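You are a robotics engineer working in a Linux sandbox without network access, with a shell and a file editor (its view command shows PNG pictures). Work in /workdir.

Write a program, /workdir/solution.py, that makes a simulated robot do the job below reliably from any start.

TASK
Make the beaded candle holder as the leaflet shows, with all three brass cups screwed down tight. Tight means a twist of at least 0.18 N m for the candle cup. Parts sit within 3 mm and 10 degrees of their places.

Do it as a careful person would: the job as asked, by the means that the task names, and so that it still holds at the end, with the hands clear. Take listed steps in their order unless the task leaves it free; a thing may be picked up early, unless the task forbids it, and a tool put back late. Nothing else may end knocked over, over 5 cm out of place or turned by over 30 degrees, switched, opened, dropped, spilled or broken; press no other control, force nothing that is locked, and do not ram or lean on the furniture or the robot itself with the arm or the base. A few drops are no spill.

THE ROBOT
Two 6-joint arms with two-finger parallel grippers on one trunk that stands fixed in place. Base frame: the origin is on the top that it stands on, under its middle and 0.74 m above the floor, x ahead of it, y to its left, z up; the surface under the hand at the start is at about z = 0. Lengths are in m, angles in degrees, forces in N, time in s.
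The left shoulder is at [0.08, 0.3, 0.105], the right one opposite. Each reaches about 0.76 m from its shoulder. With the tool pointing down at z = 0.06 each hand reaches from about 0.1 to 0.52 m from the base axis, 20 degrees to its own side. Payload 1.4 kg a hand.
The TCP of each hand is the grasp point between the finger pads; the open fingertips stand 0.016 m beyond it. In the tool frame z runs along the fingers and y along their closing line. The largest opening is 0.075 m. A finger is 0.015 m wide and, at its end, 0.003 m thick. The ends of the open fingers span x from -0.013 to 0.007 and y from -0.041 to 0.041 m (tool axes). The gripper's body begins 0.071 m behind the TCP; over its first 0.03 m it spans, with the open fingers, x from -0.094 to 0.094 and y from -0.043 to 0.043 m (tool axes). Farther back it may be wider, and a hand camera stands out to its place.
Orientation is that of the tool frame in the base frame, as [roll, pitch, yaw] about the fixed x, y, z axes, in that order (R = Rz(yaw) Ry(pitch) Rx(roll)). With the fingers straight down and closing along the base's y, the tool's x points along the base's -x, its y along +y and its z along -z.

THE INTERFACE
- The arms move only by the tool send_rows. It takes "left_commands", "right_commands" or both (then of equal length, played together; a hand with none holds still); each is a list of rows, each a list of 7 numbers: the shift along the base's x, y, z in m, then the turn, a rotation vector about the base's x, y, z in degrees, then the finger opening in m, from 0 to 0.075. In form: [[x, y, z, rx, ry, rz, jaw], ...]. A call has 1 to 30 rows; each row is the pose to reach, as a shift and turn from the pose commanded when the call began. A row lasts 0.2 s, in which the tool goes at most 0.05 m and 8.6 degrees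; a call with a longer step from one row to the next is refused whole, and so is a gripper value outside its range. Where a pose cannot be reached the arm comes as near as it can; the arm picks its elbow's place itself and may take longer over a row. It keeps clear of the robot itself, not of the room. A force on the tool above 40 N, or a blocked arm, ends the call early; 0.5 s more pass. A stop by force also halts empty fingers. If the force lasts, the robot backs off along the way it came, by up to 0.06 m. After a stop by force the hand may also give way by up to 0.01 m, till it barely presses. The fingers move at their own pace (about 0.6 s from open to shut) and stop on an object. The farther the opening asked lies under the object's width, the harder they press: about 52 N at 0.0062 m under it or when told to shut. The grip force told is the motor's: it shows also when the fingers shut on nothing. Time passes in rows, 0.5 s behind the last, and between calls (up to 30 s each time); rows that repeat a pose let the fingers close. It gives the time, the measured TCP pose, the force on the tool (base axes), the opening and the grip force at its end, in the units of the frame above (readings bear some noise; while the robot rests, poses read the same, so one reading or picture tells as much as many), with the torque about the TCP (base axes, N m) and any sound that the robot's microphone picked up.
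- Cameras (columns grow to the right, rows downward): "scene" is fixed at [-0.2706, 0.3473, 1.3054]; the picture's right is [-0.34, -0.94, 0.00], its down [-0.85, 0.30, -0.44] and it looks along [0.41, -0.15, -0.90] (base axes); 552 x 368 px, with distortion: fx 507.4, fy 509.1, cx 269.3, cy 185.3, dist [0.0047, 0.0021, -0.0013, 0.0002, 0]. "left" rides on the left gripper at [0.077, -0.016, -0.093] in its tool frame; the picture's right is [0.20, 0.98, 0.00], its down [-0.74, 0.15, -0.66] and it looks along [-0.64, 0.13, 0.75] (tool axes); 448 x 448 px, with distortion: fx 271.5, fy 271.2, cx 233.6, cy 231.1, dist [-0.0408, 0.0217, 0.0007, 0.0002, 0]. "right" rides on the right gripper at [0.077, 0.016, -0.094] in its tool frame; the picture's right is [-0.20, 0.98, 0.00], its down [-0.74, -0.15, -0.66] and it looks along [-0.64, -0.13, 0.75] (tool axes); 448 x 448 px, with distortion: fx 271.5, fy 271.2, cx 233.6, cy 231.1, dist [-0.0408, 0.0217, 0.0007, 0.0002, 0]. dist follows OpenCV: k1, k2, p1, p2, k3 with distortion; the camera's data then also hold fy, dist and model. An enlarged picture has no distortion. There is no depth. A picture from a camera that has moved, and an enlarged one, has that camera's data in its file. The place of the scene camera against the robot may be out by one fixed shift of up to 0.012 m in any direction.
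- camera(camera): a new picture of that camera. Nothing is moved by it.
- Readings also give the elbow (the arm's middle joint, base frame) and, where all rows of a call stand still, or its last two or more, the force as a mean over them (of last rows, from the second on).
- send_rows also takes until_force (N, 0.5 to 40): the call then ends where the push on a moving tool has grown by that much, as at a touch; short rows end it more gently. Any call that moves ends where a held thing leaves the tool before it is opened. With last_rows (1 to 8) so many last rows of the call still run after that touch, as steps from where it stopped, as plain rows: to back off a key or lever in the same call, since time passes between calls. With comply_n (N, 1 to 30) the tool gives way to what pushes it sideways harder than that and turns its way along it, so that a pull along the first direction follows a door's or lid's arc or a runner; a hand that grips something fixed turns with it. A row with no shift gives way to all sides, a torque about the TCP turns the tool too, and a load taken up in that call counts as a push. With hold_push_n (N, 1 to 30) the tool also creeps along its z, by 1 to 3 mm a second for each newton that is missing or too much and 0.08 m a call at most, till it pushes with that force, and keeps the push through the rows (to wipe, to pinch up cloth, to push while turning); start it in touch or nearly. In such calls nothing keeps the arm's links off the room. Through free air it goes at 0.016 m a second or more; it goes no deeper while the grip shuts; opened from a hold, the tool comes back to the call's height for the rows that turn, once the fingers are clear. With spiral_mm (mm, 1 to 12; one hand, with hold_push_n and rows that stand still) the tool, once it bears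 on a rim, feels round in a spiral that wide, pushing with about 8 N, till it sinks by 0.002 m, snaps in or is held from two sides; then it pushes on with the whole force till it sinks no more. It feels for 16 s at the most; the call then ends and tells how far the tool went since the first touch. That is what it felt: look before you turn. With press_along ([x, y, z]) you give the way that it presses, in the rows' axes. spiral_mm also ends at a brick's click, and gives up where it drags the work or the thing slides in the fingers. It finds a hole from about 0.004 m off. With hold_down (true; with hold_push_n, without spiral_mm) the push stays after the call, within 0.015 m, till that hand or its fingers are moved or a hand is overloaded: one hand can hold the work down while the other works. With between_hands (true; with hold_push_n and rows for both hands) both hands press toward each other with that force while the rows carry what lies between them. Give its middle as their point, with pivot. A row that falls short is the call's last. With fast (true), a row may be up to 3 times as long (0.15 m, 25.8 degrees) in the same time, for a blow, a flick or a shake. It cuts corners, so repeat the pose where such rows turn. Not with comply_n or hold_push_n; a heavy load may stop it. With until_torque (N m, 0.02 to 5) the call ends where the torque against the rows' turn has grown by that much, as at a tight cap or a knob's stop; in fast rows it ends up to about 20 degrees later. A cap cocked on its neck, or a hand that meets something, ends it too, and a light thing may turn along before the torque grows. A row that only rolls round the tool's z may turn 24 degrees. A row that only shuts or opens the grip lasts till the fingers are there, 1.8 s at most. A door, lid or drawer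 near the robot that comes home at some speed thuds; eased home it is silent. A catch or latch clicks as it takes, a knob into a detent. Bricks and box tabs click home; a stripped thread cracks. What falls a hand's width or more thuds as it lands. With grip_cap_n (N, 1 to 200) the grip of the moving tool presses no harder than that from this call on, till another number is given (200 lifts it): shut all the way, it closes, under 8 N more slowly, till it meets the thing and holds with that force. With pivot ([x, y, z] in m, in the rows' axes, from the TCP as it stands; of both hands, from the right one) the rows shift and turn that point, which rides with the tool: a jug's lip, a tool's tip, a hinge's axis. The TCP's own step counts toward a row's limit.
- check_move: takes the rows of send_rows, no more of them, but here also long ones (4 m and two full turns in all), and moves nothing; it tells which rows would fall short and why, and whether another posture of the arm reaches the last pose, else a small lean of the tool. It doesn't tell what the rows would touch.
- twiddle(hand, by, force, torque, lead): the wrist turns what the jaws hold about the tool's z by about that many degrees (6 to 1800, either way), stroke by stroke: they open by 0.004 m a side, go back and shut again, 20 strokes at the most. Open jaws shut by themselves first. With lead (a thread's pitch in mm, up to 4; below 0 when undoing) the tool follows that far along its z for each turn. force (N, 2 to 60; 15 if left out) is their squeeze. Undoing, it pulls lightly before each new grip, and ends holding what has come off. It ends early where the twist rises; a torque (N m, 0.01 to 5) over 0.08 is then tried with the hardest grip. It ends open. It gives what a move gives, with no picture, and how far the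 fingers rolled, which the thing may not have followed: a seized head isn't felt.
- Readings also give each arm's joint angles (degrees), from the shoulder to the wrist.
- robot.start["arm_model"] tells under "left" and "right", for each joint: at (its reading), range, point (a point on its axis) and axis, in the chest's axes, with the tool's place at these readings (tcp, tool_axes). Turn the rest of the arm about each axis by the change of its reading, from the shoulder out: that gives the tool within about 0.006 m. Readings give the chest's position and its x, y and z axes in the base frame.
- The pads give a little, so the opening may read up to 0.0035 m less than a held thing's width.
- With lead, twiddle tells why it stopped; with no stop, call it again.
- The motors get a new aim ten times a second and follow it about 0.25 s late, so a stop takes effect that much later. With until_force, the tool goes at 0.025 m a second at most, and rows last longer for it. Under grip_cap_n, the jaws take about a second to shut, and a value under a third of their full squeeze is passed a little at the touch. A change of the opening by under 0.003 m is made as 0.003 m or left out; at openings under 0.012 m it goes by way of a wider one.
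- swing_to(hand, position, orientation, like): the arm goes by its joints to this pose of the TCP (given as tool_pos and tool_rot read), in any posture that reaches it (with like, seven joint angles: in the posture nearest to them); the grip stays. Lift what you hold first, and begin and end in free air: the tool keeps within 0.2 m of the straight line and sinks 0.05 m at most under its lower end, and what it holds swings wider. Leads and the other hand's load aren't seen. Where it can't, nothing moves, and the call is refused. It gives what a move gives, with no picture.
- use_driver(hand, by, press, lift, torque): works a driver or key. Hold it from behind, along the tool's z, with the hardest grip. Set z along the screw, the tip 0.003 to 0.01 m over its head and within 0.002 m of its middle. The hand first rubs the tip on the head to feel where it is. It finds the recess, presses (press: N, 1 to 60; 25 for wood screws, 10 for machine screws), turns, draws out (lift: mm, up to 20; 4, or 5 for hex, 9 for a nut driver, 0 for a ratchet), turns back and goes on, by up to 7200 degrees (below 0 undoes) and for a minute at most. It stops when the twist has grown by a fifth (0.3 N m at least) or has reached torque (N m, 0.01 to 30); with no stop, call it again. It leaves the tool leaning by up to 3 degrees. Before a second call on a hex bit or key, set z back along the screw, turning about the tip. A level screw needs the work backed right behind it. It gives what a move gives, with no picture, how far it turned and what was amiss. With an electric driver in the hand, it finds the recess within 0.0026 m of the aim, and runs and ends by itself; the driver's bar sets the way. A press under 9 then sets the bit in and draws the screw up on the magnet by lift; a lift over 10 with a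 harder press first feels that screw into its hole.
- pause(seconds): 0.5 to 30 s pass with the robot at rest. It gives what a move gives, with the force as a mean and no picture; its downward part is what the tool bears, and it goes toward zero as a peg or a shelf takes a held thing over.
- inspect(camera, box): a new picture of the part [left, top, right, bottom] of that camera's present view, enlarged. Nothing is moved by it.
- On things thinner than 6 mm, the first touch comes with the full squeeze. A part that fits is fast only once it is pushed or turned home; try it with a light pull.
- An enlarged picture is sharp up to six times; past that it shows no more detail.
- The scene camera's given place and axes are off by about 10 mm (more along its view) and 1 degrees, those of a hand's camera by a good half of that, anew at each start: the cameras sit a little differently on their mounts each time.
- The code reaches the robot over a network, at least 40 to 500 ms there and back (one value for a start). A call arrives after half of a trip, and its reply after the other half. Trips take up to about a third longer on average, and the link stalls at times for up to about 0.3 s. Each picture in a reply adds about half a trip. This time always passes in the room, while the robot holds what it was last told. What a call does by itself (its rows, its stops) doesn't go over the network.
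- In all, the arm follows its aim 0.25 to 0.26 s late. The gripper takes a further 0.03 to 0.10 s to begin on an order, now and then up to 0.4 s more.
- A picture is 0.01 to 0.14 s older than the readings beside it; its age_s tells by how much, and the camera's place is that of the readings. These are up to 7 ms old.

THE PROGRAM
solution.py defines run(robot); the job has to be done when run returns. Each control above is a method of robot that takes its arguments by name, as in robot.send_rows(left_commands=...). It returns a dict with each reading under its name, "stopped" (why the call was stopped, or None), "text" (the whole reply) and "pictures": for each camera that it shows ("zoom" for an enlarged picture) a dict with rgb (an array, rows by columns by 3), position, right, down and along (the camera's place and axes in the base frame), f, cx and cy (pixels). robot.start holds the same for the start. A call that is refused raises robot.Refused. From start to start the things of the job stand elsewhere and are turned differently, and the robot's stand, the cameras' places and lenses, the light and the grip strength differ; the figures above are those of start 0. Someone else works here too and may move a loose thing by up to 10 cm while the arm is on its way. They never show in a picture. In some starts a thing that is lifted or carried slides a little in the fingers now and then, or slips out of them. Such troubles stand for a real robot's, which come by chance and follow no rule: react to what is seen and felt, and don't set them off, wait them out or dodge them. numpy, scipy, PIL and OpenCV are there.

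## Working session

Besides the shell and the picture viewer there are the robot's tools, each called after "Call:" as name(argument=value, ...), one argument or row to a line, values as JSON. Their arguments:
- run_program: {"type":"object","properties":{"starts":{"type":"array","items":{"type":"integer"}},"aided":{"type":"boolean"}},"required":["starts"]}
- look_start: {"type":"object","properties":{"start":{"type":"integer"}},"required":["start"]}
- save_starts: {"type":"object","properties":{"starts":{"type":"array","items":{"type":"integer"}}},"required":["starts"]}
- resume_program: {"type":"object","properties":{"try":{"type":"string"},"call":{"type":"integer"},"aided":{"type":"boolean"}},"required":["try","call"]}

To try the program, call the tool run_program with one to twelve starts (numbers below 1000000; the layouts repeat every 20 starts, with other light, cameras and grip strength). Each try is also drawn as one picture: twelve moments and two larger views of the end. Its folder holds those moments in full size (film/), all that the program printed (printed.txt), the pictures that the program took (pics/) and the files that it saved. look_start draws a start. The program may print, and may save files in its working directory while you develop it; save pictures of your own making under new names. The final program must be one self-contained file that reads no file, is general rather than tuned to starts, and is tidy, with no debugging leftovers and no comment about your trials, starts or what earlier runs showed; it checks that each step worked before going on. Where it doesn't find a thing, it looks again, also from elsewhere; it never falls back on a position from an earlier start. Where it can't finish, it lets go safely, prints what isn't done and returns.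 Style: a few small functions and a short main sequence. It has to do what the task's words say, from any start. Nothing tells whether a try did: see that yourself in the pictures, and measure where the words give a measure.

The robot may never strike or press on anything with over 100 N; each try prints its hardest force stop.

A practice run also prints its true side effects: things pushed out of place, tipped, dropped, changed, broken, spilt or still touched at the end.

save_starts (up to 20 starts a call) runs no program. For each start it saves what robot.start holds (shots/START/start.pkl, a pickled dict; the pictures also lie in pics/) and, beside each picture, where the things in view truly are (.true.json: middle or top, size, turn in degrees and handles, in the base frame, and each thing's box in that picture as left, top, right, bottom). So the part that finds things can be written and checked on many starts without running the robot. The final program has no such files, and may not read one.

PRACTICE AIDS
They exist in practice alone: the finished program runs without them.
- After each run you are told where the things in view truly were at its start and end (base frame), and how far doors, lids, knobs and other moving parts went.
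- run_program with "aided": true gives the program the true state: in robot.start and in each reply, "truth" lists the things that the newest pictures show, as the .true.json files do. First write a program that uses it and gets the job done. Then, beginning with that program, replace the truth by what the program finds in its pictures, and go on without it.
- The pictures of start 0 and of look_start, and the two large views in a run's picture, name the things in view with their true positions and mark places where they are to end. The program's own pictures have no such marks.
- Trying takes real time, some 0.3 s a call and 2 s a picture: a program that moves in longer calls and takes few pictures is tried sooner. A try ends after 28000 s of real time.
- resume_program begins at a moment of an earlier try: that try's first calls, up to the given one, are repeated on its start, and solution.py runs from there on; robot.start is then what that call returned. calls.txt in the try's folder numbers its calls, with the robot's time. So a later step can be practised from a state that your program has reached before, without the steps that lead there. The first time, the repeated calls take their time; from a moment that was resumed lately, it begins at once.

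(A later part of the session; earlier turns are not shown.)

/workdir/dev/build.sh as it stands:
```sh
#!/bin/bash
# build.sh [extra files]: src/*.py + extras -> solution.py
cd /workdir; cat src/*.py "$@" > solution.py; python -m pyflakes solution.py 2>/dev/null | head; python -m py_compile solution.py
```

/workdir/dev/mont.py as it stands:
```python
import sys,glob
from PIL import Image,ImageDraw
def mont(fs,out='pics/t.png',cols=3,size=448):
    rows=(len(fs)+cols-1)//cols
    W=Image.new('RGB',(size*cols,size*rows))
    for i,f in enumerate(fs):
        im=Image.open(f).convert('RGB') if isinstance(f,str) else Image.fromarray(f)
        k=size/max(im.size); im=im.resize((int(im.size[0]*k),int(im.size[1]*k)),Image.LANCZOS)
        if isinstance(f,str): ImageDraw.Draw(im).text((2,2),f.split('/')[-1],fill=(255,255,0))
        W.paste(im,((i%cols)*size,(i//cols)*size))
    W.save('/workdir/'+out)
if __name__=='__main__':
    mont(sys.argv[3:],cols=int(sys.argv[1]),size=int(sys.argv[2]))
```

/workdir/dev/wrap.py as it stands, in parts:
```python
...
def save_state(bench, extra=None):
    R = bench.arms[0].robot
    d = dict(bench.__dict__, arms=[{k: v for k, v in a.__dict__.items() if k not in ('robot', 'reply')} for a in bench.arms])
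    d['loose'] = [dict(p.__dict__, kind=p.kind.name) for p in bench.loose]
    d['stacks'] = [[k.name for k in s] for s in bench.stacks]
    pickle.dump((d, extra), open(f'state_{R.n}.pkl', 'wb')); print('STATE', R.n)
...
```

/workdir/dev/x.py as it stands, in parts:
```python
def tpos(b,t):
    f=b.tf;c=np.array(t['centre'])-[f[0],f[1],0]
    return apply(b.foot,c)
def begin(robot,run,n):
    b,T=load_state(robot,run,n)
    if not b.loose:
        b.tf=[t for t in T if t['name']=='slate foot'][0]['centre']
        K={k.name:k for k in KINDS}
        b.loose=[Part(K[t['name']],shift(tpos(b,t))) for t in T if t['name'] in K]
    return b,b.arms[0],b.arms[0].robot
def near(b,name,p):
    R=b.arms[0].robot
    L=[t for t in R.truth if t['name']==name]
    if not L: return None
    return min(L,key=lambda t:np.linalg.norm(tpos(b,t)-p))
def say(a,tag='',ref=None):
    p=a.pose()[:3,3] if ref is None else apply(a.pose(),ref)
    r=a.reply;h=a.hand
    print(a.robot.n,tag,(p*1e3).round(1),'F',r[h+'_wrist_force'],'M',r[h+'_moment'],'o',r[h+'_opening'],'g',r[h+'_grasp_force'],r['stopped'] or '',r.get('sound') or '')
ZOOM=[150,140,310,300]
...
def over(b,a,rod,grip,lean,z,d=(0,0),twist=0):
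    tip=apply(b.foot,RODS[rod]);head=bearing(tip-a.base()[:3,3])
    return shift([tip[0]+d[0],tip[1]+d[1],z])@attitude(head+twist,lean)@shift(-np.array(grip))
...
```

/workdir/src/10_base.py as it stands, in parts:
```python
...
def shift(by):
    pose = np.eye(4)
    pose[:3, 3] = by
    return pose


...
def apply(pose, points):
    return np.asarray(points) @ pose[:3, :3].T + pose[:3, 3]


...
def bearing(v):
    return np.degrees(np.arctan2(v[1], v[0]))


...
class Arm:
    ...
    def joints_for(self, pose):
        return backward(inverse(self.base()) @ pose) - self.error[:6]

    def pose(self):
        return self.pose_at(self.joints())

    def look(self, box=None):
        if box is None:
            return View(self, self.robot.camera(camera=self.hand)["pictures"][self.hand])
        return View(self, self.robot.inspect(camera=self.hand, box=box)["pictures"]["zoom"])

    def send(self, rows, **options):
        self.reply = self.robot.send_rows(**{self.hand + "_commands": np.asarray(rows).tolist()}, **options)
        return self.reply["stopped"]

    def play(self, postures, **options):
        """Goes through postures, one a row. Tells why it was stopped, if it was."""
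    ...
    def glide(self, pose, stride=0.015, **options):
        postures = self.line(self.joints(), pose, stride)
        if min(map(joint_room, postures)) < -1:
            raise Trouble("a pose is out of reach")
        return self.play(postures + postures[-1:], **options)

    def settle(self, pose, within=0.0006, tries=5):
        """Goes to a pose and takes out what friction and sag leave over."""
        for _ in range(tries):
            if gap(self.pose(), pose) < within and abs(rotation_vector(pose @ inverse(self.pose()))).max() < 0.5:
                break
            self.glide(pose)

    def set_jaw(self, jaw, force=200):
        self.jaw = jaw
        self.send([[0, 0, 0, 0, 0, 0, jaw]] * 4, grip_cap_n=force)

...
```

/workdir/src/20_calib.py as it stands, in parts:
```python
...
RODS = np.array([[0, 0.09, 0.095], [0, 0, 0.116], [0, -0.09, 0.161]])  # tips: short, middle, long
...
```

Call:
resume_program(
  try="011_start6",
  call=104,
  aided=true,
)

```text
start 6: the program ran to its end; ended at 244 s after 55 calls; force stops 0; side effects: candle cup is still touched; picture: runs/012_start6/film.png
truly, at the start (base frame, m): large bead middle [0.231, -0.008, 0.029], turned 60.0 degrees; small bead middle [0.154, 0.565, 0.011], turned -131.0 degrees; large bead middle [0.333, 0.44, 0.029], turned 177.0 degrees; disc bead middle [0.316, -0.122, 0.008], turned -58.0 degrees; round bead middle [0.139, 0.138, 0.013], turned -8.0 degrees; large bead middle [0.504, -0.167, 0.017], turned -5.0 degrees; round bead middle [0.194, 0.101, 0.025], turned 68.0 degrees; disc bead middle [0.335, 0.577, 0.008], turned -179.0 degrees; faceted bead middle [0.15, 0.419, 0.012], turned -134.0 degrees; small bead middle [0.234, 0.17, 0.023], turned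 -112.0 degrees; candle cup middle [0.394, 0.35, 0.03], turned -146.0 degrees; candle cup middle [0.306, 0.026, 0.03], turned -152.0 degrees; candle cup middle [0.396, 0.064, 0.03], turned 24.0 degrees; slate foot middle [0.305, 0.235, 0.086], turned -90.0 degrees; candle board middle [0.305, 0.235, 0.006], turned -90.0 degrees; polish bottle middle [0.195, -0.41, 0.041], turned -90.0 degrees
truly, at the end (base frame, m): large bead middle [0.231, -0.008, 0.029], turned 60.0 degrees; small bead middle [0.154, 0.565, 0.011], turned -131.0 degrees; large bead middle [0.305, 0.325, 0.049], turned 153.0 degrees; disc bead middle [0.316, -0.122, 0.008], turned -58.0 degrees; round bead middle [0.139, 0.138, 0.013], turned -8.0 degrees; large bead middle [0.504, -0.167, 0.017], turned -5.0 degrees; round bead middle [0.194, 0.101, 0.025], turned 68.0 degrees; disc bead middle [0.335, 0.577, 0.008], turned -179.0 degrees; faceted bead middle [0.15, 0.419, 0.012], turned -134.0 degrees; small bead middle [0.304, 0.325, 0.076], turned -102.0 degrees; candle cup middle [0.378, 0.407, 0.03], turned -149.0 degrees; candle cup middle [0.306, 0.324, 0.116], turned -99.0 degrees; candle cup middle [0.396, 0.064, 0.03], turned 24.0 degrees; slate foot middle [0.305, 0.235, 0.086], turned -90.0 degrees; candle board middle [0.305, 0.235, 0.006], turned -90.0 degrees; polish bottle middle [0.195, -0.41, 0.041], turned -90.0 degrees
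118 at [224.  171.2  23.4] F [-1.2, 1.3, 0.4] M [-0.02, -0.02, -0.01] o 0.0395 g 0.0  
[223.6825 171.9878  23.    ]
120 shut [224.2 171.2  23.1] F [-0.4, 0.4, -0.6] M [-0.02, -0.01, 0.03] o 0.0238 g 17.2  
122 up [223.9 171.   82.1] F [0.2, -0.7, -1.2] M [-0.05, 0.0, 0.0] o 0.0238 g 17.2  
in hand [-0.9935  1.1876 11.6678] 0
129 over [295.1 326.9 110.3] F [-1.9, -0.8, -1.7] M [0.03, 0.03, -0.03] o 0.0238 g 16.8  
off [ 1.     -0.0008 14.    ] 1
131 down [294.3 327.5  77.7] F [1.0, 0.1, 0.7] M [-0.03, 0.1, -0.01] o 0.0238 g 17.0  
off [ -1.       0.0008 -19.    ] 0
STATE 134
149 at [294.8  26.9  38.3] F [0.1, 0.6, -1.1] M [-0.05, -0.03, 0.0] o 0.0568 g 0.1  
[295.5686  27.9309  39.    ]
151 shut [294.9  26.1  40.3] F [-0.8, -0.1, 0.3] M [-0.03, -0.05, 0.01] o 0.0255 g 29.1  
153 up [293.2  29.6  93.2] F [-0.6, 0.1, -1.7] M [-0.06, -0.01, 0.0] o 0.0255 g 29.7  
in hand [ 1.9487 -0.1163 17.547 ] 1
158 over [294.3 326.8 125.9] F [0.7, -0.3, 0.2] M [-0.01, 0.03, 0.01] o 0.0255 g 29.3  
off [ 0.9992 -1.0008 21.    ] 0
STATE 159
```

```bash
cd /workdir && python dev/mont.py 5 310 $(ls runs/012_start6/pics/*.png | tail -10)
```

```text
(no output)
```

View /workdir/pics/t.png

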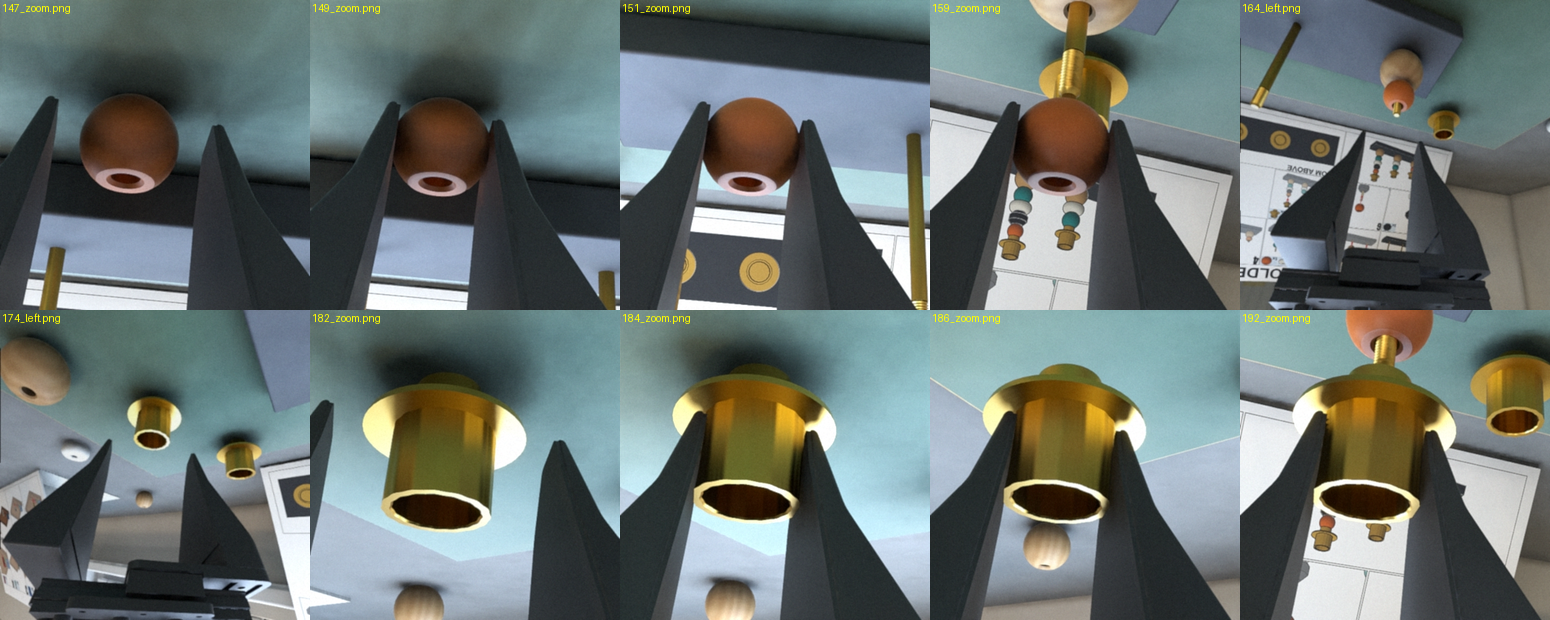

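```bash
cd /workdir && cat > dev/e6.py <<'E'
def run(robot):
    b,a,R=begin(robot,'012_start6',159)
    grip=np.array([-.002,0,.007]);tip=apply(b.foot,RODS[0])
    z=.095+.029
    at=lambda z,t=0:over(b,a,0,grip,25,z,twist=t)
    def stroke(z0,z1,t0,t1,**k):
        n=int(abs(t1-t0)/7)+2
        P=[a.joints_for(at(zz,t)) for zz,t in zip(np.linspace(z0,z1,n),np.linspace(t0,t1,n))]
        return a.play(P[1:]+P[-1:],**k)
    def tell(tag):
        a.look(ZOOM);t=near(b,'candle cup',tip);print('   cup',(tpos(b,t)-tip)*1e3,t['tilt'],t['yaw'],{k:v for k,v in t.items() if k not in('name','centre','size','yaw','tilt','box','foot_top_z')})
    stroke(z+.003,z+.003,0,60);a.settle(at(z+.003,60));say(a,'turned',grip)
    a.glide(at(z-.012,60),.001,until_force=5);say(a,'down',grip);tell('')
    z=apply(a.pose(),grip)[2]
    for k in range(5):
        stroke(z,z-.0005,60,-60);say(a,'stroke',grip);z=apply(a.pose(),grip)[2]
        a.set_jaw(.034);say(a,'open',grip);tell('')
        stroke(z,z,-60,60);a.settle(at(z,60));a.set_jaw(0,30);say(a,'shut',grip)
    save_state(b)
E
dev/build.sh dev/wrap.py dev/x.py dev/e6.py
```

```text
(no output)
```

Call:
resume_program(
  try="012_start6",
  call=159,
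  aided=true,
)

```text
start 6: the program ran to its end; ended at 343 s after 51 calls; force stops 0; side effects: candle cup is still touched; picture: runs/013_start6/film.png
truly, at the start (base frame, m): large bead middle [0.231, -0.008, 0.029], turned 60.0 degrees; small bead middle [0.154, 0.565, 0.011], turned -131.0 degrees; large bead middle [0.333, 0.44, 0.029], turned 177.0 degrees; disc bead middle [0.316, -0.122, 0.008], turned -58.0 degrees; round bead middle [0.139, 0.138, 0.013], turned -8.0 degrees; large bead middle [0.504, -0.167, 0.017], turned -5.0 degrees; round bead middle [0.194, 0.101, 0.025], turned 68.0 degrees; disc bead middle [0.335, 0.577, 0.008], turned -179.0 degrees; faceted bead middle [0.15, 0.419, 0.012], turned -134.0 degrees; small bead middle [0.234, 0.17, 0.023], turned -112.0 degrees; candle cup middle [0.394, 0.35, 0.03], turned -146.0 degrees; candle cup middle [0.306, 0.026, 0.03], turned -152.0 degrees; candle cup middle [0.396, 0.064, 0.03], turned 24.0 degrees; slate foot middle [0.305, 0.235, 0.086], turned -90.0 degrees; candle board middle [0.305, 0.235, 0.006], turned -90.0 degrees; polish bottle middle [0.195, -0.41, 0.041], turned -90.0 degrees
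truly, at the end (base frame, m): large bead middle [0.231, -0.008, 0.029], turned 60.0 degrees; small bead middle [0.154, 0.565, 0.011], turned -131.0 degrees; large bead middle [0.304, 0.325, 0.049], turned 153.0 degrees; disc bead middle [0.316, -0.122, 0.008], turned -58.0 degrees; round bead middle [0.139, 0.138, 0.013], turned -8.0 degrees; large bead middle [0.504, -0.167, 0.017], turned -5.0 degrees; round bead middle [0.194, 0.101, 0.025], turned 68.0 degrees; disc bead middle [0.335, 0.577, 0.008], turned -179.0 degrees; faceted bead middle [0.15, 0.419, 0.012], turned -134.0 degrees; small bead middle [0.304, 0.325, 0.076], turned -102.0 degrees; candle cup middle [0.378, 0.407, 0.03], turned -149.0 degrees; candle cup middle [0.305, 0.325, 0.106], turned 87.0 degrees; candle cup middle [0.396, 0.064, 0.03], turned 24.0 degrees; slate foot middle [0.305, 0.235, 0.086], turned -90.0 degrees; candle board middle [0.305, 0.235, 0.006], turned -90.0 degrees; polish bottle middle [0.195, -0.41, 0.041], turned -90.0 degrees
163 turned [294.6 326.8 127. ] F [0.4, -1.7, 0.1] M [0.03, 0.01, -0.01] o 0.0255 g 29.6  
164 down [294.9 326.8 120.7] F [-0.7, -0.2, -0.2] M [0.07, 0.02, 0.01] o 0.0255 g 29.6 stopped in row 12 (left hand): the force on the tool changed by as much as was asked; the commanded pose now lies on the row's line, as far along as the tool got 
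   cup [ 0.0008  1.     16.    ] 0 -39.0 {}
166 stroke [294.8 329.6 117.8] F [-2.4, -2.3, -3.8] M [0.24, -0.21, 0.07] o 0.0255 g 29.9  
167 open [295.1 328.5 118.1] F [-0.4, -0.8, -2.2] M [0.04, -0.01, 0.05] o 0.0345 g 0.0  
   cup [ 0.  0. 13.] 0 -159.0 {}
175 shut [295.3 326.5 117. ] F [0.6, -0.2, -0.6] M [0.04, 0.1, 0.02] o 0.026 g 28.0  
176 stroke [294.7 328.7 116.7] F [-2.1, -1.8, 0.2] M [0.07, -0.15, 0.01] o 0.026 g 27.3  
177 open [294.4 328.  117.3] F [-2.3, -0.8, -1.8] M [0.07, 0.01, 0.03] o 0.034 g 0.1  
   cup [ 0.  0. 12.] 0 83.0 {}
185 shut [295.2 326.8 116.4] F [0.4, -0.9, 0.1] M [0.09, 0.04, 0.05] o 0.0265 g 28.9  
186 stroke [294.6 328.7 116.3] F [-0.2, -0.2, -0.2] M [0.0, 0.16, 0.06] o 0.0262 g 28.8  
187 open [294.5 328.6 116.1] F [-0.5, -0.6, -1.3] M [0.03, -0.05, 0.03] o 0.0343 g 0.2  
   cup [ 0.  0. 12.] 0 -37.0 {}
193 shut [295.1 327.7 116.6] F [-0.3, -0.9, 1.2] M [0.01, -0.02, 0.06] o 0.0257 g 28.4  
194 stroke [295.  328.3 116.1] F [-0.8, -0.8, 0.3] M [-0.04, 0.21, 0.03] o 0.0255 g 26.7  
195 open [295.  327.9 115.7] F [0.3, -0.8, 0.6] M [0.02, -0.03, 0.06] o 0.0335 g 0.0  
   cup [ 0.  0. 12.] 0 -157.0 {}
200 shut [295.  326.8 116.4] F [-0.6, -0.7, 0.2] M [-0.03, -0.09, -0.02] o 0.026 g 28.6  
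201 stroke [294.9 328.5 116. ] F [-1.6, 0.0, -0.2] M [0.02, -0.08, 0.02] o 0.0257 g 27.7  
202 open [294.2 328.8 116.1] F [-0.8, -0.4, -0.8] M [0.07, -0.03, 0.02] o 0.0338 g 0.0  
   cup [ 0.  0. 11.] 0 86.0 {}
210 shut [295.5 327.5 116.2] F [-0.4, 0.4, 0.2] M [-0.02, -0.14, -0.05] o 0.0262 g 29.1  
STATE 210
```

```bash
cd /workdir
cat > dev/e6.py <<'E'
def run(robot):
    b,a,R=begin(robot,'013_start6',210)
    grip=np.array([-.002,0,.007]);tip=apply(b.foot,RODS[0])
    z=apply(a.pose(),grip)[2]
    at=lambda z,t=0:over(b,a,0,grip,25,z,twist=t)
    def stroke(z0,z1,t0,t1,**k):
        n=int(abs(t1-t0)/7)+2
        P=[a.joints_for(at(zz,t)) for zz,t in zip(np.linspace(z0,z1,n),np.linspace(t0,t1,n))]
        return a.play(P[1:]+P[-1:],**k)
    def tell(tag):
        a.look(ZOOM);t=near(b,'candle cup',tip);f=near(b,'slate foot',tip);print('   cup',(tpos(b,t)-tip)*1e3,t['tilt'],t['yaw'],f['centre'],f['yaw'],'heading',round(bearing(a.pose()[:,1]),1))
    for k in range(12):
        r=stroke(z,z-.0003,60,-60,until_torque=.15);say(a,'stroke',grip);z=apply(a.pose(),grip)[2]
        if r: tell('');break
        a.set_jaw(.034);tell('')
        stroke(z,z,-60,60);a.settle(at(z,60),tries=2);a.set_jaw(0,30);save_state(b)
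    save_state(b);print(a.reply['text'][:600])
E
dev/build.sh dev/wrap.py dev/x.py dev/e6.py
```

```text
(no output)
```

Call:
resume_program(
  try="013_start6",
  call=210,
  aided=true,
)

```text
start 6: the program ran to its end; ended at 462 s after 49 calls; force stops 0; side effects: candle cup is still touched; picture: runs/014_start6/film.png
truly, at the start (base frame, m): large bead middle [0.231, -0.008, 0.029], turned 60.0 degrees; small bead middle [0.154, 0.565, 0.011], turned -131.0 degrees; large bead middle [0.333, 0.44, 0.029], turned 177.0 degrees; disc bead middle [0.316, -0.122, 0.008], turned -58.0 degrees; round bead middle [0.139, 0.138, 0.013], turned -8.0 degrees; large bead middle [0.504, -0.167, 0.017], turned -5.0 degrees; round bead middle [0.194, 0.101, 0.025], turned 68.0 degrees; disc bead middle [0.335, 0.577, 0.008], turned -179.0 degrees; faceted bead middle [0.15, 0.419, 0.012], turned -134.0 degrees; small bead middle [0.234, 0.17, 0.023], turned -112.0 degrees; candle cup middle [0.394, 0.35, 0.03], turned -146.0 degrees; candle cup middle [0.306, 0.026, 0.03], turned -152.0 degrees; candle cup middle [0.396, 0.064, 0.03], turned 24.0 degrees; slate foot middle [0.305, 0.235, 0.086], turned -90.0 degrees; candle board middle [0.305, 0.235, 0.006], turned -90.0 degrees; polish bottle middle [0.195, -0.41, 0.041], turned -90.0 degrees
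truly, at the end (base frame, m): large bead middle [0.231, -0.008, 0.029], turned 60.0 degrees; small bead middle [0.154, 0.565, 0.011], turned -131.0 degrees; large bead middle [0.304, 0.325, 0.048], turned 153.0 degrees; disc bead middle [0.316, -0.122, 0.008], turned -58.0 degrees; round bead middle [0.139, 0.138, 0.013], turned -8.0 degrees; large bead middle [0.504, -0.167, 0.017], turned -5.0 degrees; round bead middle [0.194, 0.101, 0.025], turned 68.0 degrees; disc bead middle [0.335, 0.577, 0.008], turned -179.0 degrees; faceted bead middle [0.15, 0.419, 0.012], turned -134.0 degrees; small bead middle [0.304, 0.325, 0.075], turned -102.0 degrees; candle cup middle [0.378, 0.407, 0.03], turned -149.0 degrees; candle cup middle [0.304, 0.325, 0.104], turned -116.0 degrees; candle cup middle [0.396, 0.064, 0.03], turned 24.0 degrees; slate foot middle [0.305, 0.235, 0.086], turned -90.0 degrees; candle board middle [0.305, 0.235, 0.006], turned -90.0 degrees; polish bottle middle [0.195, -0.41, 0.041], turned -90.0 degrees
211 stroke [295.2 328.  116. ] F [-0.8, -1.6, 0.2] M [0.13, 0.17, -0.02] o 0.0262 g 28.8  
   cup [-1.      0.0008 11.    ] 0 -34.0 [0.305, 0.235, 0.086] -90.0 heading 36.5
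STATE 217
218 stroke [294.  329.2 115.6] F [-0.8, -1.5, -0.4] M [-0.05, 0.15, 0.05] o 0.0257 g 26.4  
   cup [-1.      0.0008 11.    ] 0 -157.0 [0.305, 0.235, 0.086] -90.0 heading 37.0
STATE 222
223 stroke [294.7 328.3 115. ] F [-1.9, -0.1, 1.0] M [-0.06, 0.1, 0.02] o 0.0255 g 28.3  
   cup [-1.      0.0008 11.    ] 0 89.0 [0.305, 0.235, 0.086] -90.0 heading 37.2
STATE 229
230 stroke [294.1 328.9 115.7] F [-1.2, -0.3, 0.7] M [0.01, 0.21, 0.02] o 0.0262 g 28.6  
   cup [-1.      0.0008 10.    ] 0 -28.0 [0.305, 0.235, 0.086] -90.0 heading 37.5
STATE 236
237 stroke [294.8 328.1 116.4] F [-0.2, -0.4, 2.6] M [-0.15, 0.38, 0.08] o 0.0262 g 28.8  
   cup [-1.      0.0008 10.    ] 0 -147.0 [0.305, 0.235, 0.086] -90.0 heading 37.6
STATE 243
244 stroke [294.6 328.1 116.9] F [-4.2, -1.6, -0.1] M [0.08, -0.17, 0.04] o 0.0257 g 27.3  
   cup [-1.      0.0008 10.    ] 0 99.0 [0.305, 0.235, 0.086] -90.0 heading 36.9
STATE 250
251 stroke [294.3 329.2 116.8] F [-3.0, 0.3, 1.5] M [0.0, -0.02, -0.03] o 0.0255 g 28.3  
   cup [0. 0. 9.] 0 -18.0 [0.305, 0.235, 0.086] -90.0 heading 36.9
STATE 257
258 stroke [292.8 329.9 116.4] F [1.5, 1.5, 0.9] M [0.16, 0.06, -0.07] o 0.0253 g 28.3 stopped in row 18 (left hand): the torque grew by the amount asked; the commanded pose is now the measured one 
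   cup [-1.      0.0008  9.    ] 0 -116.0 [0.305, 0.235, 0.086] -90.0 heading 46.2
STATE 259
time_s: 461.9
left_tool_pos: [0.2955, 0.3317, 0.1218]
left_tool_rot: [-177.7, 24.6, 144.0]
left_wrist_force: [1.5, 1.5, 0.9]
left_moment: [0.16, 0.06, -0.07]
left_opening: 0.0253
left_grasp_force: 28.3
left_joint angles: [-14.1, -15.0, 0.0, 118.1, 62.3, 69.9, -48.0]
left_elbow: [0.0131, 0.2878, 0.36]
right_tool_pos: [0.2578, -0.2997, 0.2429]
right_tool_rot: [-179.9, 20.7, -179.7]
right_wrist_force: [0.8, 0.5, 0.2]
right_moment: [0.01, 0.03, 0.03]
right_opening: 0.06
right_grasp_force: 0.0
right_joint angles: [0.1, -18.4, 0.0, 91.8, 86.0, 90.0, -0.1]
right_elbow: [-0.0031, -0.3001, 0.3562]
left
```

```bash
cd /workdir && cat > dev/e6.py <<'E'
def run(robot):
    b,a,R=begin(robot,'014_start6',259)
    grip=np.array([-.002,0,.007]);tip=apply(b.foot,RODS[0])
    z=.1155
    at=lambda z,t=0:over(b,a,0,grip,25,z,twist=t)
    def stroke(z0,z1,t0,t1,**k):
        n=int(abs(t1-t0)/7)+2
        P=[a.joints_for(at(zz,t)) for zz,t in zip(np.linspace(z0,z1,n),np.linspace(t0,t1,n))]
        return a.play(P[1:]+P[-1:],**k)
    def tell(tag):
        r=a.reply;a.look(ZOOM);t=near(b,'candle cup',tip);f=near(b,'slate foot',tip);print(R.n,tag,'M',r['left_moment'],'F',r['left_wrist_force'],r['left_opening'],r['left_grasp_force'],'cup',t['yaw'],'foot',f['centre'][:2],f['yaw'],'heading',round(bearing(a.pose()[:,1]),1),r.get('sound'),[l for l in r['text'].split('\n') if 'sound' in l or 'hear' in l])
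    for force in (30,200):
        a.set_jaw(.034);stroke(z,z,-50,30);a.settle(at(z,30),tries=3);a.set_jaw(0,force);tell('shut')
        for k in range(10):
            d=-4;piv=apply(a.pose(),grip)-a.pose()[:3,3]
            a.send([[0,0,0,0,0,d,0]]*2,pivot=piv.tolist());tell(k)
E
dev/build.sh dev/wrap.py dev/x.py dev/e6.py
```

```text
(no output)
```

Call:
resume_program(
  try="014_start6",
  call=259,
  aided=true,
)

```text
start 6: the program crashed; ended at 490 s after 28 calls; force stops 0; side effects: none; picture: runs/015_start6/film.png
truly, at the start (base frame, m): large bead middle [0.231, -0.008, 0.029], turned 60.0 degrees; small bead middle [0.154, 0.565, 0.011], turned -131.0 degrees; large bead middle [0.333, 0.44, 0.029], turned 177.0 degrees; disc bead middle [0.316, -0.122, 0.008], turned -58.0 degrees; round bead middle [0.139, 0.138, 0.013], turned -8.0 degrees; large bead middle [0.504, -0.167, 0.017], turned -5.0 degrees; round bead middle [0.194, 0.101, 0.025], turned 68.0 degrees; disc bead middle [0.335, 0.577, 0.008], turned -179.0 degrees; faceted bead middle [0.15, 0.419, 0.012], turned -134.0 degrees; small bead middle [0.234, 0.17, 0.023], turned -112.0 degrees; candle cup middle [0.394, 0.35, 0.03], turned -146.0 degrees; candle cup middle [0.306, 0.026, 0.03], turned -152.0 degrees; candle cup middle [0.396, 0.064, 0.03], turned 24.0 degrees; slate foot middle [0.305, 0.235, 0.086], turned -90.0 degrees; candle board middle [0.305, 0.235, 0.006], turned -90.0 degrees; polish bottle middle [0.195, -0.41, 0.041], turned -90.0 degrees
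truly, at the end (base frame, m): large bead middle [0.231, -0.008, 0.029], turned 60.0 degrees; small bead middle [0.154, 0.565, 0.011], turned -131.0 degrees; large bead middle [0.304, 0.325, 0.048], turned 153.0 degrees; disc bead middle [0.316, -0.122, 0.008], turned -58.0 degrees; round bead middle [0.139, 0.138, 0.013], turned -8.0 degrees; large bead middle [0.504, -0.167, 0.017], turned -5.0 degrees; round bead middle [0.194, 0.101, 0.025], turned 68.0 degrees; disc bead middle [0.335, 0.577, 0.008], turned -179.0 degrees; faceted bead middle [0.15, 0.419, 0.012], turned -134.0 degrees; small bead middle [0.304, 0.325, 0.075], turned -102.0 degrees; candle cup middle [0.378, 0.407, 0.03], turned -149.0 degrees; candle cup middle [0.305, 0.325, 0.104], turned -133.0 degrees; candle cup middle [0.396, 0.064, 0.03], turned 24.0 degrees; slate foot middle [0.305, 0.235, 0.086], turned -90.0 degrees; candle board middle [0.305, 0.235, 0.006], turned -90.0 degrees; polish bottle middle [0.195, -0.41, 0.041], turned -90.0 degrees
265 shut M [0.05, 0.07, 0.01] F [-1.0, -0.4, -0.9] 0.026 29.4 cup -116.0 foot [0.305, 0.235] -90.0 heading 126.4 None []
267 0 M [-0.16, -0.14, 0.06] F [0.9, -1.2, 0.1] 0.0257 26.9 cup -116.0 foot [0.305, 0.235] -90.0 heading 123.4 None []
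269 1 M [-0.12, -0.04, 0.12] F [0.2, 0.9, 0.6] 0.0255 25.3 cup -116.0 foot [0.305, 0.235] -90.0 heading 119.0 None []
271 2 M [-0.2, -0.18, 0.17] F [-0.3, 0.2, 0.4] 0.0255 29.7 cup -118.0 foot [0.305, 0.235] -90.0 heading 116.1 None []
273 3 M [-0.04, -0.04, 0.29] F [0.8, -1.0, 0.3] 0.0255 29.2 cup -122.0 foot [0.305, 0.235] -90.0 heading 112.3 None []
275 4 M [-0.11, 0.12, 0.28] F [1.0, -1.6, 1.3] 0.0255 29.7 cup -125.0 foot [0.305, 0.235] -90.0 heading 108.6 None []
277 5 M [0.0, 0.13, 0.33] F [1.0, -0.9, 1.8] 0.0255 29.8 cup -128.0 foot [0.305, 0.235] -90.0 heading 104.6 None []
279 6 M [-0.12, 0.16, 0.42] F [2.5, -0.1, 1.6] 0.0255 29.9 cup -131.0 foot [0.305, 0.235] -90.0 heading 101.3 None []
281 7 M [0.11, 0.19, 0.52] F [-0.6, -2.6, 0.9] 0.0257 30.7 cup -132.0 foot [0.305, 0.235] -90.0 heading 97.2 None []
283 8 M [0.18, 0.09, 0.45] F [0.9, -1.8, 0.9] 0.026 32.6 cup -133.0 foot [0.305, 0.235] -90.0 heading 93.2 None []
285 9 M [0.01, -0.06, 0.31] F [-3.1, -2.2, 0.1] 0.0262 29.7 cup -133.0 foot [0.305, 0.235] -90.0 heading 88.8 None []
Traceback (most recent call last):
  File "solution.py", line 784, in run
    a.set_jaw(.034);stroke(z,z,-50,30);a.settle(at(z,30),tries=3);a.set_jaw(0,force);tell('shut')
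                    ~~~~~~^^^^^^^^^^^^
  File "solution.py", line 780, in stroke
    return a.play(P[1:]+P[-1:],**k)
           ~~~~~~^^^^^^^^^^^^^^^^^^
  File "solution.py", line 257, in play
    stopped = self.send(rows, **options)
  File "solution.py", line 248, in send
    self.reply = self.robot.send_rows(**{self.hand + "_commands": np.asarray(rows).tolist()}, **options)
                 ~~~~~~~~~~~~~~~~~~~~^^^^^^^^^^^^^^^^^^^^^^^^^^^^^^^^^^^^^^^^^^^^^^^^^^^^^^^^^^^^^^^^^^^
  File "solution.py", line 702, in call
    r = getattr(s.r, name)(**k)
Refused: row 1 steps farther than a row can; nothing moved
```

```bash
cd /workdir && sed -i "s/begin(robot,'014_start6',259)/begin(robot,'014_start6',259);R.n=286/; s/for force in (30,200):/for force in (200,):/; s/stroke(z,z,-50,30)/stroke(z,z,-8,30)/; s/range(10)/range(16)/" dev/e6.py && dev/build.sh dev/wrap.py dev/x.py dev/e6.py; tail -2 runs/015_start6/calls.txt
```

```text
285 487.8 s inspect
286 489.5 s send_rows
```

Call:
resume_program(
  try="015_start6",
  call=286,
  aided=true,
)

```text
start 6: the program ran to its end; ended at 522 s after 38 calls; force stops 0; side effects: candle cup is still touched; picture: runs/016_start6/film.png
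truly, at the start (base frame, m): large bead middle [0.231, -0.008, 0.029], turned 60.0 degrees; small bead middle [0.154, 0.565, 0.011], turned -131.0 degrees; large bead middle [0.333, 0.44, 0.029], turned 177.0 degrees; disc bead middle [0.316, -0.122, 0.008], turned -58.0 degrees; round bead middle [0.139, 0.138, 0.013], turned -8.0 degrees; large bead middle [0.504, -0.167, 0.017], turned -5.0 degrees; round bead middle [0.194, 0.101, 0.025], turned 68.0 degrees; disc bead middle [0.335, 0.577, 0.008], turned -179.0 degrees; faceted bead middle [0.15, 0.419, 0.012], turned -134.0 degrees; small bead middle [0.234, 0.17, 0.023], turned -112.0 degrees; candle cup middle [0.394, 0.35, 0.03], turned -146.0 degrees; candle cup middle [0.306, 0.026, 0.03], turned -152.0 degrees; candle cup middle [0.396, 0.064, 0.03], turned 24.0 degrees; slate foot middle [0.305, 0.235, 0.086], turned -90.0 degrees; candle board middle [0.305, 0.235, 0.006], turned -90.0 degrees; polish bottle middle [0.195, -0.41, 0.041], turned -90.0 degrees
truly, at the end (base frame, m): large bead middle [0.231, -0.008, 0.029], turned 60.0 degrees; small bead middle [0.154, 0.565, 0.011], turned -131.0 degrees; large bead middle [0.305, 0.329, 0.048], turned 134.0 degrees; disc bead middle [0.316, -0.122, 0.008], turned -58.0 degrees; round bead middle [0.139, 0.138, 0.013], turned -8.0 degrees; large bead middle [0.504, -0.167, 0.017], turned -5.0 degrees; round bead middle [0.194, 0.101, 0.025], turned 68.0 degrees; disc bead middle [0.335, 0.577, 0.008], turned -179.0 degrees; faceted bead middle [0.15, 0.419, 0.012], turned -134.0 degrees; small bead middle [0.304, 0.329, 0.075], turned -121.0 degrees; candle cup middle [0.378, 0.407, 0.03], turned -149.0 degrees; candle cup middle [0.305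, 0.329, 0.104], turned -165.0 degrees; candle cup middle [0.396, 0.064, 0.03], turned 24.0 degrees; slate foot middle [0.276, 0.243, 0.086], turned -109.0 degrees; candle board middle [0.305, 0.235, 0.006], turned -90.0 degrees; polish bottle middle [0.195, -0.41, 0.041], turned -90.0 degrees
292 shut M [-0.03, -0.07, 0.05] F [-1.4, 0.1, 0.7] 0.0257 60.0 cup -133.0 foot [0.305, 0.235] -90.0 heading 126.9 None []
294 0 M [0.03, -0.12, 0.42] F [0.1, -0.4, 0.3] 0.0257 60.1 cup -134.0 foot [0.305, 0.235] -90.0 heading 125.7 None []
296 1 M [-0.13, -0.17, 0.51] F [0.4, 0.1, 0.7] 0.0257 60.0 cup -137.0 foot [0.305, 0.235] -90.0 heading 122.0 None []
298 2 M [-0.14, -0.01, 0.5] F [0.4, -0.9, 0.7] 0.026 60.2 cup -138.0 foot [0.305, 0.235] -90.0 heading 118.2 None []
300 3 M [0.02, 0.04, 0.47] F [3.5, -1.4, 2.3] 0.026 60.1 cup -138.0 foot [0.305, 0.235] -90.0 heading 114.0 None []
302 4 M [0.01, -0.1, 0.54] F [-0.7, -1.3, 0.6] 0.026 59.9 cup -139.0 foot [0.305, 0.235] -90.0 heading 110.0 None []
304 5 M [-0.1, -0.07, 0.3] F [0.5, -1.1, -1.1] 0.0257 60.1 cup -139.0 foot [0.305, 0.235] -90.0 heading 105.1 None []
306 6 M [-0.18, -0.2, 0.01] F [0.3, 0.4, 1.1] 0.0255 60.5 cup -139.0 foot [0.305, 0.235] -90.0 heading 99.4 None []
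308 7 M [-0.12, 0.03, 0.13] F [-1.7, -0.5, 3.1] 0.0253 60.0 cup -139.0 foot [0.305, 0.235] -90.0 heading 96.5 None []
310 8 M [-0.04, 0.04, 0.62] F [0.2, -1.7, 0.9] 0.025 59.6 cup -140.0 foot [0.305, 0.235] -90.0 heading 94.3 None []
312 9 M [-0.04, -0.02, 0.64] F [-1.2, -1.9, -0.5] 0.025 59.5 cup -142.0 foot [0.305, 0.235] -90.0 heading 91.1 None []
314 10 M [-0.16, 0.06, 0.57] F [-2.2, -0.2, 0.4] 0.025 60.4 cup -146.0 foot [0.302, 0.236] -92.0 heading 86.6 None []
316 11 M [-0.19, 0.17, 0.49] F [-0.8, -1.1, 0.3] 0.025 60.1 cup -150.0 foot [0.298, 0.236] -95.0 heading 82.4 None []
318 12 M [0.19, -0.3, 0.56] F [-2.9, -1.8, 0.7] 0.025 60.2 cup -154.0 foot [0.291, 0.237] -99.0 heading 77.9 None []
320 13 M [0.16, -0.25, 0.56] F [-3.1, -1.9, -0.5] 0.025 60.1 cup -157.0 foot [0.286, 0.239] -102.0 heading 74.2 None []
322 14 M [-0.13, 0.22, 0.55] F [-1.8, -0.6, -0.3] 0.025 59.6 cup -160.0 foot [0.283, 0.241] -104.0 heading 71.2 None []
324 15 M [-0.03, -0.14, 0.49] F [-1.7, -0.4, 0.2] 0.025 59.7 cup -165.0 foot [0.276, 0.243] -109.0 heading 66.2 None []
```

```bash
cd /workdir
cat > dev/e6.py <<'E'
def run(robot):
    b,a,R=begin(robot,'011_start6',94)
    grip=np.array([0,0,.007]);tip=apply(b.foot,RODS[0]);z0=.095+.0165
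    for d in ((1,1),(2,1),(3,1),(-2,4),(-2,5),(-5,1),(-6,1),(-8,1)):
        at=lambda z:over(b,a,0,grip,25,z,np.array(d)*1e-3)
        a.glide(at(z0+.004));a.settle(at(z0+.004));a.look(ZOOM);t=near(b,'large bead',tip);o=(tpos(b,t)-tip)*1e3
        r=a.glide(at(z0-.012),.002,until_force=8);a.look();t=near(b,'large bead',tip);f=near(b,'slate foot',tip)
        print(d,o.round(),'->',((tpos(b,t)-tip)*1e3).round(),t['tilt'],'hand',((apply(a.pose(),grip)-tip)*1e3).round(1),a.force(),(r or '')[:20],f['centre'],f['tilt'])
        a.glide(shift(Z*.016)@a.pose())
E
dev/build.sh dev/wrap.py dev/x.py dev/e6.py
```

```text
(no output)
```

Call:
resume_program(
  try="011_start6",
  call=94,
  aided=true,
)

```text
start 6: the program ran to its end; ended at 233 s after 73 calls; force stops 0; side effects: candle bead is still touched; picture: runs/017_start6/film.png
truly, at the start (base frame, m): large bead middle [0.231, -0.008, 0.029], turned 60.0 degrees; small bead middle [0.154, 0.565, 0.011], turned -131.0 degrees; large bead middle [0.333, 0.44, 0.029], turned 177.0 degrees; disc bead middle [0.316, -0.122, 0.008], turned -58.0 degrees; round bead middle [0.139, 0.138, 0.013], turned -8.0 degrees; large bead middle [0.504, -0.167, 0.017], turned -5.0 degrees; round bead middle [0.194, 0.101, 0.025], turned 68.0 degrees; disc bead middle [0.335, 0.577, 0.008], turned -179.0 degrees; faceted bead middle [0.15, 0.419, 0.012], turned -134.0 degrees; small bead middle [0.234, 0.17, 0.023], turned -112.0 degrees; candle cup middle [0.394, 0.35, 0.03], turned -146.0 degrees; candle cup middle [0.306, 0.026, 0.03], turned -152.0 degrees; candle cup middle [0.396, 0.064, 0.03], turned 24.0 degrees; slate foot middle [0.305, 0.235, 0.086], turned -90.0 degrees; candle board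 middle [0.305, 0.235, 0.006], turned -90.0 degrees; polish bottle middle [0.195, -0.41, 0.041], turned -90.0 degrees
truly, at the end (base frame, m): large bead middle [0.231, -0.008, 0.029], turned 60.0 degrees; small bead middle [0.154, 0.565, 0.011], turned -131.0 degrees; large bead middle [0.299, 0.326, 0.126], turned 150.0 degrees; disc bead middle [0.316, -0.122, 0.008], turned -58.0 degrees; round bead middle [0.139, 0.138, 0.013], turned -8.0 degrees; large bead middle [0.504, -0.167, 0.017], turned -5.0 degrees; round bead middle [0.194, 0.101, 0.025], turned 68.0 degrees; disc bead middle [0.335, 0.577, 0.008], turned -179.0 degrees; faceted bead middle [0.15, 0.419, 0.012], turned -134.0 degrees; small bead middle [0.234, 0.17, 0.023], turned -112.0 degrees; candle cup middle [0.394, 0.35, 0.03], turned -146.0 degrees; candle cup middle [0.306, 0.026, 0.03], turned -152.0 degrees; candle cup middle [0.396, 0.064, 0.03], turned 24.0 degrees; slate foot middle [0.305, 0.235, 0.086], turned -90.0 degrees; candle board middle [0.305, 0.235, 0.006], turned -90.0 degrees; polish bottle middle [0.195, -0.41, 0.041], turned -90.0 degrees
(1, 1) [ 4. -0. 21.] -> [ 7. -1. 14.] 15 hand [ 5.2 -0.6 13. ] [-0.3  0.1  0.8] stopped in row 10 (l [0.305, 0.235, 0.086] 0
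(2, 1) [ 4. -0. 21.] -> [ 4. -0.  7.] 17 hand [1.8 0.3 6.4] [ 0.2 -0.7 -0.4]  [0.305, 0.235, 0.086] 0
(3, 1) [ 4. -0. 21.] -> [ 4. -0.  7.] 17 hand [1.9 0.7 6.1] [ 0.6 -1.   3. ]  [0.305, 0.235, 0.086] 0
(-2, 4) [ 1.  4. 20.] -> [ 6.  4. 16.] 15 hand [ 3.6  4.7 14.5] [-0.1  1.9  1.2] stopped in row 9 (le [0.305, 0.235, 0.086] 0
(-2, 5) [ 0.  5. 20.] -> [ 4.  5. 16.] 15 hand [ 1.6  5.6 14.8] [ 1.1 -0.5  3.5]  [0.305, 0.235, 0.086] 0
(-5, 1) [-2.  1. 21.] -> [-3.  1. 18.] 17 hand [-5.6  1.1 16.8] [0.3 0.6 0.7] stopped in row 7 (le [0.305, 0.235, 0.086] 0
(-6, 1) [-4.  1. 22.] -> [-3.  1. 18.] 17 hand [-5.8  1.1 16.8] [ 0.7 -0.6 -0.5] stopped in row 7 (le [0.305, 0.235, 0.086] 0
(-8, 1) [-6.  0. 21.] -> [-7.  0. 17.] 17 hand [-9.1  1.1 16.3] [ 0.5  0.9 -0.1] stopped in row 8 (le [0.305, 0.235, 0.086] 0
```

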